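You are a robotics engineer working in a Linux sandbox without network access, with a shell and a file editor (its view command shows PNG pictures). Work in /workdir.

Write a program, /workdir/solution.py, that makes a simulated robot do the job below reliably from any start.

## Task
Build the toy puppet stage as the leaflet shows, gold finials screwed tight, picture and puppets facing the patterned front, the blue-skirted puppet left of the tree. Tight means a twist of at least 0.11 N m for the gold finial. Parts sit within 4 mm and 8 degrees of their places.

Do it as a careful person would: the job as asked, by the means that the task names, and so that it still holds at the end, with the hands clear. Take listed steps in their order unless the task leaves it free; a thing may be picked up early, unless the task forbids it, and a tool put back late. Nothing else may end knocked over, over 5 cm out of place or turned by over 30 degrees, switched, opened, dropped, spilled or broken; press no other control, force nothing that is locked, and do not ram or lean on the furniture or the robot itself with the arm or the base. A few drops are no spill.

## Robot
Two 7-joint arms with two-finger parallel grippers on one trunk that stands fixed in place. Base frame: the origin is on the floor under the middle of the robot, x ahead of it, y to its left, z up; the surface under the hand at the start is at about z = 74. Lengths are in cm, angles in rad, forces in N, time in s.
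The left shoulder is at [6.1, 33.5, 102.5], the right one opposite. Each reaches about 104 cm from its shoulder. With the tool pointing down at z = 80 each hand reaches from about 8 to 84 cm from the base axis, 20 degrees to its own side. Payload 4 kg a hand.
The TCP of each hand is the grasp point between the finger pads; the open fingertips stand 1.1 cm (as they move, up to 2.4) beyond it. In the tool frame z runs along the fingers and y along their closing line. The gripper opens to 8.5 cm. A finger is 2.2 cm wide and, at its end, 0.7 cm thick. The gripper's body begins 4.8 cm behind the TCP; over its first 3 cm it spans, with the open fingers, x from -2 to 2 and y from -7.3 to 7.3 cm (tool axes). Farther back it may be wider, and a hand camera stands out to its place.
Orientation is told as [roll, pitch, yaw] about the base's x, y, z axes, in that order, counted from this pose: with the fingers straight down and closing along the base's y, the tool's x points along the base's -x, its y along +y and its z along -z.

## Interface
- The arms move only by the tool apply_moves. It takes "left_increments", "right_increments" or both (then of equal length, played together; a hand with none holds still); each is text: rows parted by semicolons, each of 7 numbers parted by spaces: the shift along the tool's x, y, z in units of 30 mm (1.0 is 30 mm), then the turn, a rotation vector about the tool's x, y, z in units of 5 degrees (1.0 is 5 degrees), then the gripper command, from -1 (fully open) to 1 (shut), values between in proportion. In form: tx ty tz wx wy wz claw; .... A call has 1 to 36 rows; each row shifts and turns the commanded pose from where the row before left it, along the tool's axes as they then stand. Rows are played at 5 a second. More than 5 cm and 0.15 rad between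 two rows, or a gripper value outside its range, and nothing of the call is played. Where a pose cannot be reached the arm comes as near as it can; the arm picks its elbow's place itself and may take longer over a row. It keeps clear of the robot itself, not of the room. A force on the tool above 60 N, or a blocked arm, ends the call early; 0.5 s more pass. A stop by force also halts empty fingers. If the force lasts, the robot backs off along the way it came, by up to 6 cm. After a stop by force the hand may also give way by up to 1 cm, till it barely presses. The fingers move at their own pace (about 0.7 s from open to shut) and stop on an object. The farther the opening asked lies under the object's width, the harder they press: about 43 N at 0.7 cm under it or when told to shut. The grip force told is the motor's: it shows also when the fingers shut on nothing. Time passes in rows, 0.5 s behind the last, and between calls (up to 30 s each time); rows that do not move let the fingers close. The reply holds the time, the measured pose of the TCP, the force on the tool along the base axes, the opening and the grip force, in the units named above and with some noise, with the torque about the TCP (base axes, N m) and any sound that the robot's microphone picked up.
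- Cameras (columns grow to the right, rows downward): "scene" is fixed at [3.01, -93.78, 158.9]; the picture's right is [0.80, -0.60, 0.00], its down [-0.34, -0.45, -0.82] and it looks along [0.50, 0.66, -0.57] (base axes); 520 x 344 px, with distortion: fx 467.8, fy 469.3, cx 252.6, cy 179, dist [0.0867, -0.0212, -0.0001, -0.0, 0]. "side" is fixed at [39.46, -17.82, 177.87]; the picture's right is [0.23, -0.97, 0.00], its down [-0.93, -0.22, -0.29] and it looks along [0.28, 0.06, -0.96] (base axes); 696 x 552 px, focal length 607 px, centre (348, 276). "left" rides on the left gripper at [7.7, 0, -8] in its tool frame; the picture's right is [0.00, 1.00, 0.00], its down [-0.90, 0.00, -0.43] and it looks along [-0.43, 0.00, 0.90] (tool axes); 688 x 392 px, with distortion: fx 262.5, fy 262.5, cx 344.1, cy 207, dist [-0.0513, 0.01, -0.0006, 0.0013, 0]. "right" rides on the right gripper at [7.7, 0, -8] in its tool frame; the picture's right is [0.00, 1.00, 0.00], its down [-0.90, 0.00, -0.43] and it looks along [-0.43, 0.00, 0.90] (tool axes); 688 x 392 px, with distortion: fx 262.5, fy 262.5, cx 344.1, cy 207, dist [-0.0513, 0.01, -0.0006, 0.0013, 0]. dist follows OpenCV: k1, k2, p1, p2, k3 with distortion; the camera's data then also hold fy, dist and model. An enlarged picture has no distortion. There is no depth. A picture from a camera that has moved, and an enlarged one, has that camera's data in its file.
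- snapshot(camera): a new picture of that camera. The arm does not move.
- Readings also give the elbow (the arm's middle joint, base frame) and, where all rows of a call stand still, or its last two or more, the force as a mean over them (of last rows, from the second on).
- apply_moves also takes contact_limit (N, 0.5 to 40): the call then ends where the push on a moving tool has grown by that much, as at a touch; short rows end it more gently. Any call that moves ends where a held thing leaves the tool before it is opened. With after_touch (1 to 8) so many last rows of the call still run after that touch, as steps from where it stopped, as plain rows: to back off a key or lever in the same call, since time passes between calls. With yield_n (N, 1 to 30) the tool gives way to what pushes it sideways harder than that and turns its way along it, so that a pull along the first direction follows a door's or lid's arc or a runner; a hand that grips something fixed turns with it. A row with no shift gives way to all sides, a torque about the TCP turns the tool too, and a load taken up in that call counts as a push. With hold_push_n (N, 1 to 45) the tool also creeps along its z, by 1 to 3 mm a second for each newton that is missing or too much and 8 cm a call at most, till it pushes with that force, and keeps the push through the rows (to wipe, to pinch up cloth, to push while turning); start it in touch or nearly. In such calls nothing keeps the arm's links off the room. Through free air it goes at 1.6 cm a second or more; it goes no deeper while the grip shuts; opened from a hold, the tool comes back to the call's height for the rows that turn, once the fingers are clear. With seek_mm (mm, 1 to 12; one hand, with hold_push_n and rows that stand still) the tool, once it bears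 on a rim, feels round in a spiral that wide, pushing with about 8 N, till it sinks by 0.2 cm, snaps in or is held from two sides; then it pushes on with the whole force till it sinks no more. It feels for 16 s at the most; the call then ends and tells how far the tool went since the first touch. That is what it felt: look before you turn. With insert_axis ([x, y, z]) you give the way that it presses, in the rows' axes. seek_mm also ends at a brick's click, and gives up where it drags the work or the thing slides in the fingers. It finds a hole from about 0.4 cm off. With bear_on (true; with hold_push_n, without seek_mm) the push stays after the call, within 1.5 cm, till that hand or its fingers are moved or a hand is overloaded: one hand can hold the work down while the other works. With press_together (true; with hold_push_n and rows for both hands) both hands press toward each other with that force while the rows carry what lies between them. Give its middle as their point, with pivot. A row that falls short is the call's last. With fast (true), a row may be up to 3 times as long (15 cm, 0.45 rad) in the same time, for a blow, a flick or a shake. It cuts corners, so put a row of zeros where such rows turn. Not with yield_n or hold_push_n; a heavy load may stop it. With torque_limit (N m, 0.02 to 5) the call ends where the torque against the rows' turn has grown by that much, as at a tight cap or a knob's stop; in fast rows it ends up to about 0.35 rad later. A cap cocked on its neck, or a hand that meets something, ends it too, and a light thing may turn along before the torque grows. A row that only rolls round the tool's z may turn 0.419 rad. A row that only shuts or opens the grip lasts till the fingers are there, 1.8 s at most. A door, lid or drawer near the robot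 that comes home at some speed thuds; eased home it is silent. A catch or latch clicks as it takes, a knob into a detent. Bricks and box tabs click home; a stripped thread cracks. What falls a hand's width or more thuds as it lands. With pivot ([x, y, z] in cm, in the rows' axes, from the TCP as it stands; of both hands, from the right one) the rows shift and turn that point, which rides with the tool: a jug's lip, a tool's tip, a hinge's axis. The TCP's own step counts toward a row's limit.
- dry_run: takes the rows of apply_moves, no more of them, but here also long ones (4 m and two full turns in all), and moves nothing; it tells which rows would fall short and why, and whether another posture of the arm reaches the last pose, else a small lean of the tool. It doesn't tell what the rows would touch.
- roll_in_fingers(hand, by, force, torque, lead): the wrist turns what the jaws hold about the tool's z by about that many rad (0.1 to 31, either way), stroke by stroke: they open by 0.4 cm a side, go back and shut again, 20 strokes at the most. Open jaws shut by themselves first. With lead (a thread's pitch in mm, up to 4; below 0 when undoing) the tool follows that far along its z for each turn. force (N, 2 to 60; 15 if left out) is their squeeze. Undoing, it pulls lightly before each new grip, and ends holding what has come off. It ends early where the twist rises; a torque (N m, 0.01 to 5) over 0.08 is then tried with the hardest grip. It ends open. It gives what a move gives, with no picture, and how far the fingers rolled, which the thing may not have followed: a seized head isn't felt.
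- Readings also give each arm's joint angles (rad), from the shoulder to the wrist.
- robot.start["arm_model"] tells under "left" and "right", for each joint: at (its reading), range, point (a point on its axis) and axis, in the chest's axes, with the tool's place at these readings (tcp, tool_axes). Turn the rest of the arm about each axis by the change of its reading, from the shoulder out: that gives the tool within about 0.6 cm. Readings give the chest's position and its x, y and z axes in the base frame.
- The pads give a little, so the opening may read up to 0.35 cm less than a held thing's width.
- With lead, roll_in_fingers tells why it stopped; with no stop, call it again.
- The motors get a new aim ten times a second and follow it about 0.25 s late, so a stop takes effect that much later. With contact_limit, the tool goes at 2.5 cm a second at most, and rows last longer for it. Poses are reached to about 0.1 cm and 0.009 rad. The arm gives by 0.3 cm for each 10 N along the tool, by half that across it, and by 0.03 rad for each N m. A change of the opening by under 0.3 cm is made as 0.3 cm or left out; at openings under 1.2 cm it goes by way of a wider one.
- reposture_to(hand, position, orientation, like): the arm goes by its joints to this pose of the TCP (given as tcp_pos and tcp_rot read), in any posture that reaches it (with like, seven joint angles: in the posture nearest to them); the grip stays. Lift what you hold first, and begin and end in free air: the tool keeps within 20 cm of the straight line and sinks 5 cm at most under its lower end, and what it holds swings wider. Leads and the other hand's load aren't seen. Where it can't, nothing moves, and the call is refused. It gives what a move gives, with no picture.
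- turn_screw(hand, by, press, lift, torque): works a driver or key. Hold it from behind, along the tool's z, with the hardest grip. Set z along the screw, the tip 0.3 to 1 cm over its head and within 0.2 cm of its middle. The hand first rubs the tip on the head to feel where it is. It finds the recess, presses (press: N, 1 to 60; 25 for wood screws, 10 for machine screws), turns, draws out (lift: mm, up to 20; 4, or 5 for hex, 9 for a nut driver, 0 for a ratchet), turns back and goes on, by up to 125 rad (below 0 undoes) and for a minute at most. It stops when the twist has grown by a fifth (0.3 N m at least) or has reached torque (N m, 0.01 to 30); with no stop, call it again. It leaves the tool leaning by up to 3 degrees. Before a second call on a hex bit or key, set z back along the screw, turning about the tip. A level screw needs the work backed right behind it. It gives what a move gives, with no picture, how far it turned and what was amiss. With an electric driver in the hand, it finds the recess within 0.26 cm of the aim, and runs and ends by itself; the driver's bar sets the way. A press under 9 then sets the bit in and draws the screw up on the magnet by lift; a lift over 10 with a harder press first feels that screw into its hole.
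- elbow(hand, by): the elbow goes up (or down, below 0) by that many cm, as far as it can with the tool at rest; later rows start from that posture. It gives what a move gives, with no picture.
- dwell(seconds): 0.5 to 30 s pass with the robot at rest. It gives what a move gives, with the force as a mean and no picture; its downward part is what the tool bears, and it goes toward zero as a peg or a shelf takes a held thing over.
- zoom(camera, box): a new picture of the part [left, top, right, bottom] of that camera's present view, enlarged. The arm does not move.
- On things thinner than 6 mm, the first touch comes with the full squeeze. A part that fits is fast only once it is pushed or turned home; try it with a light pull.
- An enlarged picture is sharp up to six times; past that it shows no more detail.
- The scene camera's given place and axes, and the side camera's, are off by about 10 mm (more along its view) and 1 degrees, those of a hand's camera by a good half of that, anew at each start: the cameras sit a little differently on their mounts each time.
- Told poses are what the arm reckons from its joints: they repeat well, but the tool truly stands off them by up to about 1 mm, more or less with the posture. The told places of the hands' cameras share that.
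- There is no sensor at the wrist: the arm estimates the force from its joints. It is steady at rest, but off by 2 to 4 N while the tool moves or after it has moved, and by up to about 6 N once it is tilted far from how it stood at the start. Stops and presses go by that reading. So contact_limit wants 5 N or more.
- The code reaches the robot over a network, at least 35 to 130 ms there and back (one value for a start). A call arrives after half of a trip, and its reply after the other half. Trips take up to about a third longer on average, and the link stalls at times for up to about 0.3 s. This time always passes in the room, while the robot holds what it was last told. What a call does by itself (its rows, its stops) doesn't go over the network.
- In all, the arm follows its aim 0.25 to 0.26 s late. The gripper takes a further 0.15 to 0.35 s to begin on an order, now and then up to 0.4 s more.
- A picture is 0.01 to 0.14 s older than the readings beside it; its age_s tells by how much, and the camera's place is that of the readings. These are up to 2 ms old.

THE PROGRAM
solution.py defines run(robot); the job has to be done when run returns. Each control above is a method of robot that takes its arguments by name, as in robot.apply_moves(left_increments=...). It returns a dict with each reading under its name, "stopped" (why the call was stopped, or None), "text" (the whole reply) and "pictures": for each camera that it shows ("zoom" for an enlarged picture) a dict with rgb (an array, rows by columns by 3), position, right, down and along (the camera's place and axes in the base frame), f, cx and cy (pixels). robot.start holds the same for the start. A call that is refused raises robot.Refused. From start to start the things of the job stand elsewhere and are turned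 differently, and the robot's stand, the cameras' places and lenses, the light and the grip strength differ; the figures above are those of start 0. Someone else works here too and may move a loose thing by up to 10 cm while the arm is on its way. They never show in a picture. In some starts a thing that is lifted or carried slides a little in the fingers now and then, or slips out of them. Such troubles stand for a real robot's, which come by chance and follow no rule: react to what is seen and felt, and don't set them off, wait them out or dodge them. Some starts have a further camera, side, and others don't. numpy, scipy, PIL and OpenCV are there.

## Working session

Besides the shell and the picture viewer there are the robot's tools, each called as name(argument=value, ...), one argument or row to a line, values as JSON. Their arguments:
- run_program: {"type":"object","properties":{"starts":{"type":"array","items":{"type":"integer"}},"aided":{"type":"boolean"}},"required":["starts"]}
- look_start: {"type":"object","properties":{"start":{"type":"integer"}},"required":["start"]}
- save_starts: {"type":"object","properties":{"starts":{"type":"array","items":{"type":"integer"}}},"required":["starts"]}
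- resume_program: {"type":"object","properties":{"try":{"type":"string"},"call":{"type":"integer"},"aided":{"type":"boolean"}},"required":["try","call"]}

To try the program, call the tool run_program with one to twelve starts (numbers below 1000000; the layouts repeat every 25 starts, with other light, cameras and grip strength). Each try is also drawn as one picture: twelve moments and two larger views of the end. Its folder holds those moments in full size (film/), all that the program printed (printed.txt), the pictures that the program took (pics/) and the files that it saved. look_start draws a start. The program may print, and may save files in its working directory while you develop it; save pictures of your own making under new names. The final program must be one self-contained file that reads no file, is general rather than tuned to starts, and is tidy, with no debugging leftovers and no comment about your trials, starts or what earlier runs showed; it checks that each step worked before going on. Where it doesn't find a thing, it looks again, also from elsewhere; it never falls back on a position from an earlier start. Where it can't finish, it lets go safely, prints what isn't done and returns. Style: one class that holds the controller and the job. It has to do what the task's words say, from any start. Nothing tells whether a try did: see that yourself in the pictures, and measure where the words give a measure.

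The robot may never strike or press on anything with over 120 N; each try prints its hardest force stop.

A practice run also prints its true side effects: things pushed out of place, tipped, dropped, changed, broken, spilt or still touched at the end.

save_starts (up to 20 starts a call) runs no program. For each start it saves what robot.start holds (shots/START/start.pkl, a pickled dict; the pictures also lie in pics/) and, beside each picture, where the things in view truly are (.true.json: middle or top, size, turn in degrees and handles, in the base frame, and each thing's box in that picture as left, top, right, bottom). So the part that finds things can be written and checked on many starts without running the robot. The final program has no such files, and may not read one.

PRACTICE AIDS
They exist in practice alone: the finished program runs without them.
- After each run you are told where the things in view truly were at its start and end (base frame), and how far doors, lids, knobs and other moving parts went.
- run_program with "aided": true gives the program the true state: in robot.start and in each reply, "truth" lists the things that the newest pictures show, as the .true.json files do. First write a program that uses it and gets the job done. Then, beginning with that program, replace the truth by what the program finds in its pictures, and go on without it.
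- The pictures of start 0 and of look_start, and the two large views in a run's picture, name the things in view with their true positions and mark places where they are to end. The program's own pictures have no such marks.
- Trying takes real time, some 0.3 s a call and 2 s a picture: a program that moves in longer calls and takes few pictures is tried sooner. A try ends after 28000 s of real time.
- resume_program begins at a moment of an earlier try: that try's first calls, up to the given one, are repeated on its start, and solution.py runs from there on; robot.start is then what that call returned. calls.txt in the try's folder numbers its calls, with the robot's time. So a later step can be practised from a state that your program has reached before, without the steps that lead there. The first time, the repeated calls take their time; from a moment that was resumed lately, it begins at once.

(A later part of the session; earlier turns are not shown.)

```bash
cd /workdir; sed -n 481,830p work/src/f_job.py
```

```text
        shifts, options = grid(spaced(reach, 0.33), spaced(reach, 0.33), [0]), []

        def heat(part, frame, level=None):
            looks = [template(part.form, frame, view, level) for view in views]
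            return agreement(views, looks, copies(frame, shifts))

        for quarter in range(quarters):
            frame = board.pose @ pose(rotation=turn(quarter * np.pi / 2 * Z))
            own = heat(board, frame) + 0.02 * frame[0, 0]
            for packing in board.packings:
                total = own + sum(heat(self.parts[name], frame @ socket, frame[2, 3])
                                  for name, socket in packing.items())
                options.append((total.max(), shifted(frame, shifts[total.argmax()]), packing))
        _, board.pose, best = max(options, key=lambda option: option[0])
        board.packings.sort(key=lambda packing: packing is not best)
        self.tidy(board)

    def tidy(self, board):
        """Takes a board to lie level, with all its parts straight in it. Gives that group."""
        board.pose = upright(board.pose)
        board.pose[2, 3] = self.table + BOARD_HEIGHT[board.name]
        for name, socket in board.packings[0].items():
            self.parts[name].pose, self.parts[name].base = board.pose @ socket, board.name
        return self.group(board)

    def calibrate(self, floor):
        """Measures how the cameras sit on the hands, from pictures of the floor."""
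        views = [self.photo(hand, self.corners(floor)) for hand in HANDS]
        for hand, side in SIDE.items():
            for offset, roll in (((-14, 12 * side, 36), -1.2 * side),
                                 ((-18, 0, 36), np.pi), ((-28, 16 * side, 34), 1.4 * side)):
                eye = floor.pose[:3, 3] + offset
                self.travel(hand, [(8 * abs(more), self.aimed(hand, eye, floor.pose[:3, 3],
                                                              roll + more))
                                   for more in spaced(0.6, 0.3)])
                views.append(self.photo(hand, self.corners(floor)))
            self.park(hand)
        for reaches in ((1.6, 1.0, 0.5), (0.4, 0.2)):
            fit([([floor], floor.pose, (1, 1, 0.1, 0.001, 0.001, 0.06))], views, [floor], reaches,
                self.mounts)
        if floor.fit < 0.4:
            raise RuntimeError("the cameras could not be measured against the floor")

    def survey(self):
        floor, finials = self.parts["floor"], [self.parts[name] for name in FINIALS]
        self.find([floor], self.search)
        self.need(floor)
        self.calibrate(floor)
        self.table = floor.pose[2, 3] - BOARD_HEIGHT["floor"]
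        self.find(self.missing(), self.search)
        self.need(*(part for part in self.parts.values() if part.name != "leaflet"))
        for part, frame in zip(finials, sorted((item.pose for item in finials),
                                               key=lambda frame: -frame[1, 3])):
            part.pose = frame
        foot = pose((*floor.pose[:2, 3], self.table), turn(np.arctan(np.tan(heading(floor.pose))) * Z))
        self.room = [self.keep_out(corners, foot) for corners in (TABLE, *ROOM)]

    # ------------------------------------------------------------------------------ picking

    def mouths(self, part):
        """Where a part's tips go in, by the measured poses of what takes them."""
        supports = [self.parts[name] for name in part.supports]
        return np.array([place(item.pose @ inv(item.seat) @ part.seat, mouth)
                         for item, mouth in zip(supports, part.use.mouths)])

    def entry(self, part, spin):
        """The pose in which a part's tips just meet their mouths."""
        mouths, tips = self.mouths(part), part.use.tips
        yaw = heading(self.parts["floor"].pose @ part.seat) + spin
        if len(tips) == 2:
            yaw = np.arctan2(*(mouths[0] - mouths[1])[:2] * (-1, 1))
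        return pose(mouths.mean(0), turn(yaw * Z)) @ pose(-tips.mean(0))

    def hover(self, part, spin):
        return shifted(self.entry(part, spin), self.parts["floor"].pose[:3, :3] @ part.use.hover)

    def lift_of(self, part):
        """How far a part has to rise to come clear of the others."""
        rises = np.arange(1.5, 20, 0.5)
        skin = np.insert(place(part.pose, part.form.skin), 3, 0, axis=1)
        gaps = clearance(skin + rises[:, None, None] * (0, 0, 1, 0), self.known(part))
        return rises[np.argmax(gaps > 0.9)] * Z

    def approach(self, hand, tool, depth):
        """The poses before a grip: where the hand looks first, and just short of the part."""
        arm = self.arms[hand]
        *farther, near = (leant_back(arm, tool @ pose(-(depth + more) * Z)) for more in (6, 3, 1))
        return next((far for far in farther if len(postures(arm, far))), near), near

    def stance_cost(self, hand, part, grip, stance):
        """What it costs to grip a part that stands at the first of a stance's poses and to take it
        through the others; infinite where the arm cannot, or the open hand has no room."""
        arm, tools = self.arms[hand], np.array(stance.frames) @ grip.pose
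        far, near = self.approach(hand, tools[0], grip.depth)
        joints = [easiest(arm, tool) for tool in (near, tools[0], tools[-1])]
        if any(posture is None for posture in joints):
            return np.inf
        opened, shut = hand_balls(grip.width + 2 * min(grip.gap, stance.gap)), hand_balls(grip.width)
        others = self.known(part) + self.room
        path = carried(opened, [far, *line(far, near, 3), *line(near, tools[0], 1)])
        if clearance(path, [Record(form=part.form, pose=stance.frames[0])]).min() < 0.3:
            return np.inf
        room = min(clearance(path, others).min(), clearance(carried(shut, tools), others).min(),
                   clearance(link_balls(arm, joints[0]), others) - 2)
        if room < 0.15:
            return np.inf
        repeats = np.dot((1, 5), apart(part.tried, tools[0])) < 2
        return strain(arm, np.array(joints)).max() + 3 * max(1 - room, 0) + 3 * repeats.sum()

    def ranked(self, hand, grip, stances):
        """The stances that are within an arm's reach with a grip, by the least that they cost."""
        arm, found = self.arms[hand], []
        for stance in stances:
            spans = norm(wrist_of(arm, np.array(stance.frames) @ grip.pose), axis=1)
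            if 27 < spans.min() and spans.max() < arm.reach:
                found.append((stance.cost + 0.8 * max(spans.max() - arm.reach + 3, 0), stance))
        return sorted(found, key=lambda entry: entry[0])

    def cheapest(self, hand, part, grip, stances):
        """The cost of the best of some stances for a grip, and that stance."""
        best, choice = np.inf, None
        for cost, stance in self.ranked(hand, grip, stances):
            if cost < best - 0.3:
                cost += self.stance_cost(hand, part, grip, stance)
                best, choice = (cost, stance) if cost < best else (best, choice)
        return best, choice

    def pick_stances(self, part):
        """The turns in which a part can be taken as standing, each with its lift."""
        lift, twins = self.lift_of(part), part.use.twins
        picks = [(0.0, part.pose @ pose(rotation=turn(k * 2 * np.pi / twins * Z)))
                 for k in range(twins)]
        if twins == 2 and not part.fallen:
            picks = [(3.0 * (frame[0, 0] < 0), frame) for _, frame in picks]
        if part.kind == "backdrop" and part.base:
            picks.append((6.0, part.pose @ pose(rotation=turn(-0.05 * Y))))
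        return [Record(cost=cost, gap=WIDE_GAP, frames=[frame, shifted(frame, lift)])
                for cost, frame in picks]

    def place_stances(self, part):
        """The turns in which a part can go in, each seated, just above that and hovering."""
        use, stances = part.use, []
        for spin in np.arange(use.twins if use.twins > 2 else 1) * 2 * np.pi / use.twins:
            entry = self.entry(part, spin)
            frames = [shifted(entry, rise * Z) for rise in (use.short - use.depth, 0.8)]
            stances.append(Record(cost=0.0, gap=SMALL_GAP, spin=spin,
                                  frames=[*frames, self.hover(part, spin)]))
        return stances

    def placing_grips(self, hand, part):
        """The grips in which a hand can place a part, each with its cost; the cheapest first."""
        places = self.place_stances(part)
        return sorted(((grip.cost + self.cheapest(hand, part, grip, places)[0], grip)
                       for grip in part.use.grips), key=lambda option: option[0])

    def choose_grip(self, part, anyhow):
        """The hand and grip that suit both where a part lies and where it goes, or None.
        To get it `anyhow`, it may also be one from which the other hand can take the part over."""
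        picks, places = self.pick_stances(part), self.place_stances(part)
        grips = part.use.grips + [narrowed(grip) for grip in part.use.grips]
        if anyhow:
            takers = {hand: self.placing_grips(OTHER[hand], part) for hand in HANDS}
            for pick in picks[:2 if part.use.twins == 2 else 1]:
                grips += spare_pinches(part, pick.frames[0], self.known(part) + self.room)
        options = []
        for hand, grip in itertools.product(HANDS, grips):
            ranks = self.ranked(hand, grip, picks), self.ranked(hand, grip, places)
            if ranks[0] and (ranks[1] or anyhow):
                least = grip.cost + sum(rank[0][0] for rank in ranks if rank)
                options.append((least, hand, grip))
        best, plan = np.inf, None
        for least, hand, grip in sorted(options, key=lambda option: option[0]):
            if least > best - 0.3:
                break
            cost, pick = self.cheapest(hand, part, grip, picks)
            if grip.cost + cost < best:
                onward = self.cheapest(hand, part, grip, places)[0]
                passing = anyhow and onward > AWKWARD
                if passing:
                    onward = AWKWARD + takeover(grip.pose, grip.width, takers[hand])[0]
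                if grip.cost + cost + onward < best:
                    best = grip.cost + cost + onward
                    plan = Record(hand=hand, grip=grip, passing=passing,
                                  stance=inv(part.pose) @ pick.frames[0])
        return plan

    def spot(self, hand, part):
        """Measures a part before the hand that is about to take it."""
        base, before, giver = self.parts[part.base or part.name], part.pose, self.holding(part)
        middle, corners = place(before, part.form.middle), self.corners(part)
        views = [self.photo(hand, np.vstack([corners + 3 * side for side in (X, -X, Y, -Y)]))]
        if giver:
            views.append(self.photo(giver, corners))
            self.follow_slide(giver, part, views)
            freedoms = self.held_freedoms(giver, part, 1)
        elif part.base:
            views.append(self.photo(hand, self.corners(base)))
            freedoms = [(self.group(base), base.pose, SLIDING), ([part], before, STANDING)]
        else:
            part.pose = self.guesses(part, [before], views, 3)[0].pose
            freedoms = [([part], pose(middle), SLIDING)]
        fit(freedoms, views, self.known(), (1.0, 0.4, 0.15))
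        if part.base not in (None, "floor") and part.fit < 0.5:
            leans = [trial(part, part.pose @ pose(rotation=turn(lean * Y)), (part.pose, TIPPING),
                           views, self.known(), (0.6, 0.3, 0.15)) for lean in (0, -0.06, 0.06)]
            vars(part).update(vars(max(leans, key=lambda guess: guess.score)))
        if giver:
            part.in_hand = inv(self.tool(giver)) @ part.pose
        elif part.use.twins > 2:
            part.pose = facing_as(part.pose, before)
        if borne_out(self.group(base)) < 0.35 or borne_out([part]) < 0.25:
            self.forget(base)
            raise RuntimeError(f"the {part.name} is not where it was")
        if norm(place(part.pose, part.form.middle) - middle) > 1.5:
            raise RuntimeError(f"the {part.name} was moved")

    def reach_for(self, hand, part, grip, stance, then=()):
        """Brings the open fingers round a part, looking twice on the way."""
        def goal():
            return part.pose @ stance @ grip.pose

        self.jaws[hand], offered = grip.width + 2 * grip.gap, bool(self.holding(part))
        far, near = self.approach(hand, goal(), grip.depth + 3 * offered)
        self.travel(hand, [(0, far)], [*line(far, near), *line(near, goal()), *then], not offered)
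        self.spot(hand, part)
        self.slide(hand, self.approach(hand, goal(), grip.depth)[1], 1.2)
        self.spot(hand, part)
        self.slide(hand, self.approach(hand, goal(), grip.depth)[1])
        if not self.feel(hand, goal(), 0.5):
            raise RuntimeError(f"the fingers met something on the way to the {part.name}")
        self.settle(hand, goal(), goal()[:3, 3], 0.06)
        if np.dot(apart(self.tool(hand), goal()), (1, 5)) > 0.7:
            raise RuntimeError(f"the {hand} hand falls short of the {part.name}")
        return goal()

    def grasp(self, hand, part, grip, stance):
        """Closes a hand on a part."""
        goal = self.reach_for(hand, part, grip, stance)
        offset = inv(self.tool(hand)) @ goal
        self.set_jaws(hand, 0)
        if abs(self.state[hand + "_opening"] - grip.width) > 0.4:
            self.set_jaws(hand, grip.width + 2 * grip.gap)
            raise RuntimeError(f"the fingers did not close on the {part.name}")
        part.in_hand = nudge(np.r_[offset[:3, 3] * (1, 0, 1), turn_of(offset) * Y]) @ inv(grip.pose)
        self.held, part.grip = {hand: part, OTHER[hand]: None}, grip

    def pick(self, part):
        """Takes a part and lifts it clear. Gives the hand that holds it."""
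        plan = self.choose_grip(part, part.fallen) or self.choose_grip(part, True)
        if plan is None:
            raise RuntimeError(f"no grip suits the {part.name}")
        lift, part.passing = self.lift_of(part), plan.passing
        part.tried = np.vstack([part.tried, [part.pose @ plan.stance @ plan.grip.pose]])
        self.grasp(plan.hand, part, plan.grip, plan.stance)
        if part.base:
            board = self.parts[part.base]
            socket = board.packings[0][part.name]
            board.packings = [packing for packing in board.packings if packing.pop(part.name) is socket]
        part.base, part.haunts = None, [part.pose, self.parts["floor"].pose @ part.seat]
        self.slide(plan.hand, within_reach(self.arms[plan.hand], shifted(self.tool(plan.hand), lift)))
        return plan.hand

    # ------------------------------------------------------------------------- handing over

    def meeting_cost(self, hand, tool, part):
        """What it costs a hand to come straight up to a pose in free air; infinite if it cannot."""
        arm, path = self.arms[hand], line(tool, tool @ pose(-13 * Z))
        wrists = wrist_of(arm, np.array([tool, path[-1]]))
        spans = norm(wrists, axis=1)
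        if spans.min() < 32 or spans.max() > arm.reach - 3 or wrists[:, 0].min() < 8:
            return np.inf
        joints = easiest(arm, path[-1])
        trail = None if joints is None else follow(arm, joints, [*path[::-1], tool])
        balls = carried(hand_balls(WIDEST)[::3], [tool, path[-1]])
        if trail is None or clearance(balls, self.known(part) + self.room).min() < 3:
            return np.inf
        return strain(arm, trail).max()

    def meetings(self, giver, part, grip):
        """Poses of a hand in which the other can take a part from it, with what each costs."""
        goals = []
        for rotation in Rotation.from_quat(self.dice.normal(size=(1500, 4))).as_matrix():
            frame = pose(self.dice.uniform(*MEETING_SPACE), rotation) @ pose(-part.form.middle)
            tools = {giver: frame @ inv(part.in_hand), OTHER[giver]: frame @ grip.pose}
            if tools["left"][1, 2] < tools["right"][1, 2] - 0.6:
                cost = sum(self.meeting_cost(hand, tool, part) for hand, tool in tools.items())
                if cost < np.inf:
                    goals.append((3 * cost, tools[giver]))
        return goals

    def hand_over(self, giver, part):
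        """Passes a part to the other hand, in a grip that suits its place. Gives that hand."""
        taker, first = OTHER[giver], part.grip
        grip = takeover(inv(part.in_hand), first.width, self.placing_grips(taker, part))[1]
        if grip is None:
            raise RuntimeError(f"the {taker} hand has no room to take the {part.name} over")
        self.park(taker)
        self.travel(giver, self.meetings(giver, part, grip))
        self.grasp(taker, part, grip, np.eye(4))
        part.passing = False
        self.release(giver, first)
        return taker

    # ------------------------------------------------------------------------------ placing

    def junctions(self, part):
        """For each tip, two rings of six marks round it and one round its mouth."""
        ring = lathe([(0.7, 0)], count=6)
        return [np.vstack([tip + ring + 0.3 * Z, tip + ring + 1.6 * Z, mouth + ring])
                for tip, mouth in zip(place(part.pose, part.use.tips), self.mouths(part))]

    def junction_photos(self, hand, part):
        eye, views = self.camera(hand)[:3, 3], []
        balls = np.vstack([self.robot_balls(side) for side in HANDS])
        lens = Record(pose=self.camera(hand), cover=np.full((392, 688), np.inf),
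                      **vars(self.lenses[hand]))
        for k, marks in enumerate(self.junctions(part)):
            if (norm(eye - marks[0]) < 62 and pixels(lens, marks)[2].all()
                    and self.visible(eye, marks, balls) > 0.3):
                views.append(self.photo(hand, np.vstack([marks, marks[-6:] - 1.5 * Z])))
                views[-1].junction, views[-1].sight = k, unit(eye - marks.mean(0))
        return views

    def sightings(self, hand, part, tip):
        """Pictures of a whole part, and close ones of where it goes in.

        If a tip is given, the other hand moves until that tip was seen from two sides.
        """
        observer, corners = OTHER[hand], self.corners(part)
        corners = np.vstack([corners + 1.5 * Z, corners - 3 * Z])
        wholes, details = [self.photo(hand, corners)], self.junction_photos(hand, part)
        for moves_left in (0,) if tip is None else (3, 2, 1, 0):
            more = self.junction_photos(observer, part)
            if more or tip is None:
                wholes.append(self.photo(observer, corners))
            details += more
            sights = [view.sight for view in details if view.junction == tip]
            if (not moves_left or len(wholes) > 1 and doubt(sights) < CROSSED
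                    or not self.watch(observer, self.junctions(part)[tip], sights, len(wholes) == 1)):
                break
        return wholes, details

    def stage_freedoms(self, part, afresh):
        """How the stage may have shifted, and within it the parts that take another."""
        floor = self.parts["floor"]
        group = [item for item in (self.tidy(floor) if afresh else self.group(floor))
                 if item is not part]
        freedoms = [(group, floor.pose, np.multiply(RESTING, 3 if afresh else 1))]
        for support in group:
            if support.name in part.supports and support is not floor:
```

```bash
cd /workdir; sed -n 831,1130p work/src/f_job.py
```

```text
                riders = [item for item in group
                          if len(part.supports) == 1 and support.name in item.supports]
                freedoms.append(([support, *riders], support.pose, SWAYING))
        return freedoms

    def held_freedoms(self, hand, part, share):
        """How a held part may have shifted between the pads, and rolled if it is round."""
        return [([part], self.tool(hand) @ pose(Z), np.multiply(PINCHED, share)),
                *(([part], part.pose @ axle, np.multiply(ROLLING, share)) for axle in part.use.axles)]

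    def follow_slide(self, hand, part, views):
        """Finds a held part anew if it has slid or swung between the pads."""
        tool, parts = self.tool(hand), self.known()
        pad, closing = tool @ pose(Z), tool[:3, 1]
        best = trial(part, part.pose, (pad, PINCHED), views, parts, (0.6, 0.3))
        for swing, shift in ((0.3, 2.4), (1.0, 3.6)):
            frames = [about(pad[:3, 3], angle * closing) @ part.pose for angle in spaced(swing, 0.1)]
            shifts = grid(spaced(shift, 0.3), [0], spaced(shift, 0.3)) @ tool[:3, :3].T
            slid = trial(part, match(part.form, views, frames, shifts, closing)[1], (pad, PINCHED),
                         views, parts, (0.6, 0.3))
            if slid.score > best.score + 0.15:
                best, part.pose = slid, slid.pose
            if best.fit > 0.45:
                return

    def measure(self, hand, part, tip=None):
        """Measures a held part against what it goes into; afresh and closely at a given tip."""
        wholes, details = self.sightings(hand, part, tip)
        tool, afresh = self.tool(hand), tip is not None
        if afresh:
            askew = turn_of(inv(tool) @ part.pose @ part.grip.pose) * (1, 0, 1)
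            square = about(place(part.pose, part.form.middle), -tool[:3, :3] @ askew) @ part.pose
            for axle in part.use.axles:
                square = facing_as(square @ axle, part.pose @ axle) @ inv(axle)
            part.pose = square
        self.follow_slide(hand, part, wholes)
        freedoms = self.stage_freedoms(part, afresh)
        fit(self.held_freedoms(hand, part, 1 if afresh else 0.3) + freedoms, wholes + details,
            self.known(), (0.6, 0.3, 0.12) if afresh else (0.3, 0.12))
        part.in_hand = inv(tool) @ part.pose
        if part.fit < 0.25:
            raise RuntimeError(f"the {part.name} could not be made out in the fingers")
        if borne_out(freedoms[0][0]) < 0.3:
            raise RuntimeError("the stage is not where it was")

    def sunk(self, part):
        """How far each tip stands under its mouth; far below zero if it is beside it."""
        offsets = self.mouths(part) - place(part.pose, part.use.tips)
        return np.where(norm(offsets[:, :2], axis=1) < 0.8, offsets[:, 2], -np.inf)

    def poise(self, hand, part, k, offset):
        """Holds one tip of a part just over its mouth. Of two, that on the hand's side leads."""
        tips, goal = part.use.tips, self.entry(part, part.spin)
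        if len(tips) == 2:
            goal = goal @ pose(rotation=turn(-SIDE[hand] * LEAD / np.ptp(tips[:, 1]) * X))
        point = self.mouths(part)[k] + offset
        goal = shifted(goal, point - place(goal, tips[k])) @ inv(part.in_hand)
        rise = (point - place(part.pose, tips[k]))[2]
        if rise > 0.15:
            self.slide(hand, within_reach(self.arms[hand], shifted(self.tool(hand), rise * Z)), 0.3)
        if apart(self.tool(hand), goal)[0] > 1.5:
            hover = self.parts["floor"].pose[:3, :3] @ part.use.hover
            self.slide(hand, shifted(goal, hover - offset), 0.5)
            self.feel(hand, goal)
        return goal, point

    def enter(self, hand, part):
        """Brings each tip of a held part into its mouth, one after the other."""
        tips = range(len(part.use.tips))[::SIDE[hand]]
        self.measure(hand, part, tips[0])
        seated = shifted(self.entry(part, part.spin), (part.use.short - part.use.depth) * Z)
        balls = carried(hand_balls(part.grip.width), seated @ inv(part.in_hand))
        if clearance(balls, self.known(part)) < -0.3:
            part.passing = True
            raise RuntimeError(f"the {part.name} has slid, and the hand has no room to put it in")
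        for k in tips:
            for offset in TRIAL_OFFSETS:
                if self.sunk(part)[k] > 0.25:
                    break
                self.slide(hand, self.poise(hand, part, k, 0.4 * Z)[0], 0.3)
                self.measure(hand, part, k)
                offset = self.parts["floor"].pose[:3, :3] @ offset
                self.settle(hand, *self.poise(hand, part, k, 0.3 * Z + offset))
                self.feel(hand, shifted(self.tool(hand), -0.8 * Z), 0.12)
                self.measure(hand, part)
            if self.sunk(part)[k] < 0.25:
                raise RuntimeError(f"the {part.name} would not go in")

    def lower(self, hand, part):
        """Levels a part that has entered and lowers it home."""
        home = part.use.depth - part.use.short
        for _ in range(3):
            entry = self.entry(part, part.spin)
            sunk = entry[2, 3] - part.pose[2, 3]
            for depth in np.r_[np.arange(sunk + 0.3, home - 1, 4.0), max(home - 0.4, sunk)]:
                self.feel(hand, shifted(entry, -depth * Z) @ inv(part.in_hand), 0.35)
            self.feel(hand, shifted(self.tool(hand), -0.6 * Z), 0.12)
            self.measure(hand, part)
            if self.sunk(part).min() > home - 0.25:
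                return
        raise RuntimeError(f"the {part.name} would not go home")

    def way_out(self, hand, depth):
        """The path on which open fingers leave their work, leant away from what they would brush."""
        tool, options = self.tool(hand), []
        for lean in grid(spaced(0.2, 0.1), spaced(0.2, 0.1), [0]):
            start = within_reach(self.arms[hand], tool @ pose(rotation=turn(lean)))
            far, near = self.approach(hand, start, depth)
            path = line(tool, start, 0.3, 0.04) + line(start, near, 0.8) + line(near, far)
            balls = carried(self.load_balls(hand), path)
            gaps = np.minimum(clearance(balls, self.known() + self.room),
                              ball_gap(balls, self.robot_balls(OTHER[hand])))
            options.append(((np.maximum(0.6 - gaps, 0) ** 2).sum() + 2 * norm(lean), path))
        return min(options, key=lambda option: option[0])[1]

    def release(self, hand, grip):
        self.held[hand] = None
        self.set_jaws(hand, grip.width + 2 * min(grip.gap, SMALL_GAP))
        self.play(hand, self.way_out(hand, grip.depth))

    def check(self, hand, part, short=0.0):
        """Makes sure that a part which has been let go sits in its place, or `short` above it."""
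        floor = self.parts["floor"]
        for tip in (None, 0):
            wholes, details = self.sightings(hand, part, tip)
            freedoms = self.stage_freedoms(part, tip is not None)
            fit([([part], part.pose, LOOSE), *freedoms], wholes + details, self.known())
            seat = floor.pose @ part.seat
            if part.use.twins > 2:
                part.pose = facing_as(part.pose, seat)
            if (part.fit > 0.25 and apart(part.pose, seat)[1] < 0.12
                    and self.sunk(part).min() > part.use.depth - short - 0.25):
                part.base, floor.packings[0][part.name] = "floor", shifted(part.seat, short * Z)
                return
        raise RuntimeError(f"the {part.name} does not sit in its place")

    # ----------------------------------------------------------------------------- screwing

    def choose_stroke(self, part, frame):
        """The hand, grip and longest run of stances in which a finial can be turned clockwise."""
        others, options = self.known(part) + self.room, []
        for count in (31, 21, 16, 11, 6):
            for hand, grip, first in itertools.product(HANDS, part.use.grips, np.arange(12) * 0.26):
                stances = np.array([pose(angle * PITCH / (2 * np.pi) * Z, turn((first + angle) * Z))
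                                    for angle in -STROKE_STEP * np.arange(count)])
                arm, tools = self.arms[hand], frame @ stances @ grip.pose
                if norm(wrist_of(arm, tools), axis=1).max() > arm.reach - 1:
                    continue
                joints = easiest(arm, tools[count // 2])
                trails = [] if joints is None else [
                    follow(arm, joints, half) for half in (tools[count // 2::-1], tools[count // 2:])]
                if trails and all(trail is not None for trail in trails):
                    options.append((strain(arm, np.vstack(trails)).max() + grip.cost / 2,
                                    hand, grip, stances))
            for cost, hand, grip, stances in sorted(options, key=lambda option: option[0]):
                balls = carried(hand_balls(grip.width + 2 * grip.gap), frame @ stances @ grip.pose)
                if cost < 4 and clearance(balls, others).min() > 0.15:
                    return hand, grip, stances
            options.clear()
        raise RuntimeError(f"neither hand can turn the {part.name}")

    def stroke(self, hand, part, squeeze, tools):
        """Grips a finial, turns it through some poses, lets go and turns back."""
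        width = part.use.grips[0].width
        self.settle(hand, tools[0], part.pose[:3, 3], 0.07)
        self.set_jaws(hand, width - squeeze)
        if self.state[hand + "_opening"] < width - 0.25:
            raise RuntimeError(f"the {part.name} is not between the fingers")
        self.play(hand, tools[1:])
        self.set_jaws(hand, width + 1.0)
        self.play(hand, tools[apart(np.array(tools), self.tool(hand))[1].argmin()::-1])

    def flutes(self, hand, part):
        """Measures a finial between the open fingers. Gives the ripple of its flutes."""
        view = self.photo(hand, self.corners(part))
        fit([([part], part.pose, CENTRING)], [view], self.known())
        if part.fit < 0.3:
            raise RuntimeError(f"the {part.name} is not between the fingers")
        return fluting(view, part)

    def screw(self, part):
        """Turns a finial down its thread in a light grip, in short strokes toward the end, until its
        flutes no longer follow the fingers. A little turn in a firm grip then adds to that twist."""
        floor, period = self.parts["floor"], 2 * np.pi / FLUTES
        hand, grip, stances = self.choose_stroke(part, upright(floor.pose @ part.seat))
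        part.pose = facing_as(part.pose, floor.pose @ part.seat)
        self.reach_for(hand, part, grip, stances[0], part.pose @ stances @ grip.pose)
        part.pose = upright(part.pose)
        ripple, slips = self.flutes(hand, part), 0
        for _ in range(int(1.3 * THREAD / (SHORT_STROKE * STROKE_STEP))):
            shortest = SHORT_STROKE - (slips > 0 and part.turned > THREAD + 0.55)
            steps = int(np.clip((THREAD - part.turned) / STROKE_STEP, shortest, len(stances) - 1))
            angle = steps * STROKE_STEP
            self.stroke(hand, part, FIRM if slips else LIGHT,
                        list(part.pose @ stances[:steps + 1] @ grip.pose))
            part.turned += angle
            part.pose = shifted(part.pose, -angle * PITCH / (2 * np.pi) * Z * (part.turned < THREAD))
            floor.packings[0][part.name] = shifted(
                part.seat, max(1 - part.turned / THREAD, 0) * part.use.short * Z)
            before, ripple = ripple, self.flutes(hand, part)
            lag = (angle - np.angle(np.vdot(before, ripple)) / FLUTES + 0.1) % period - 0.1
            part.turned -= lag
            if slips and (lag < 0.2 or slips > 1):
                self.release(hand, grip)
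                return self.check(hand, part)
            if lag > 0.2:
                slips += part.turned > THREAD
                part.turned = max(part.turned, THREAD + 0.1)
        raise RuntimeError(f"the {part.name} does not get tight")

    # ------------------------------------------------------------------------------ the job

    def install(self, part):
        self.need(self.parts["floor"], part)
        if part.base != "floor":
            hand, places = self.holding(part) or self.pick(part), self.place_stances(part)
            if part.passing:
                hand = self.hand_over(hand, part)
            part.spin = (self.cheapest(hand, part, part.grip, places)[1] or places[0]).spin
            self.travel(hand, [(0, self.hover(part, part.spin) @ inv(part.in_hand))])
            self.enter(hand, part)
            self.lower(hand, part)
            self.release(hand, part.grip)
            self.check(hand, part, part.use.short)
            part.turned = 0.0
        if part.kind == "finial":
            self.screw(part)
        part.done = True

    def inspect(self):
        """Looks at the finished stage once more, and closely at any part that seems amiss."""
        floor = self.parts["floor"]
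        self.need(floor)
        views = self.overlook()
        self.tidy(floor)
        self.confirm(floor, views)
        self.need(floor)
        for part in self.group(floor):
            if part is not floor and borne_out([part]) < 0.35:
                part.done = False
                self.check("left", part)
                part.done = True

    def retreat(self, hand):
        """Draws a hand back from its work: an empty one along its fingers, a full one upward."""
        arm, part, tool = self.arms[hand], self.held[hand], self.tool(hand)
        if part:
            self.slide(hand, within_reach(arm, shifted(tool, self.lift_of(part))))
            self.park(hand)
        elif self.jaws[hand] < WIDEST:
            self.set_jaws(hand, max(self.jaws[hand], self.state[hand + "_opening"] + SMALL_GAP))
            self.play(hand, self.way_out(hand, 3))

    def recover(self):
        """Clears the hands, looks over the table and searches for whatever has moved."""
        for hand in HANDS:
            self.retreat(hand)
        views = self.overlook()
        for part in self.known():
            if not part.base and part.pose is not None and not self.holding(part):
                self.confirm(part, views)
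        self.find([part for part in self.missing() if not part.use], self.search)
        self.find([part for part in self.missing() if part.use], self.rummage)

    def persist(self, step, *arguments):
        """Tries a step until it works. Tells whether it did."""
        for attempt in range(ATTEMPTS):
            try:
                if attempt:
                    self.recover()
                step(*arguments)
                return True
            except (RuntimeError, self.robot.Refused) as trouble:
                print(trouble)
        return False

    def withdraw(self, hand):
        """Puts back what a hand still holds, and takes the hand away."""
        part = self.held[hand]
        self.retreat(hand)
        if part:
            goal = part.haunts[0] @ inv(part.in_hand)
            self.travel(hand, [(0, shifted(goal, 3.5 * Z))])
            self.feel(hand, shifted(goal, -0.5 * Z), 0.2)
            self.release(hand, part.grip)
        self.park(hand)

    def build(self):
        parts = [self.parts[name] for name, *_ in STEPS]
        if self.persist(self.survey) and all(self.persist(self.install, part) for part in parts):
            self.persist(self.inspect)
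        for hand in sorted(HANDS, key=lambda hand: self.held[hand] is not None):
            self.persist(self.withdraw, hand)
        undone = [part.name for part in parts if not part.done]
        print("Not done: " + ", ".join(undone) if undone else "The stage is built.")


def run(robot):
    StageBuilder(robot).build()
```

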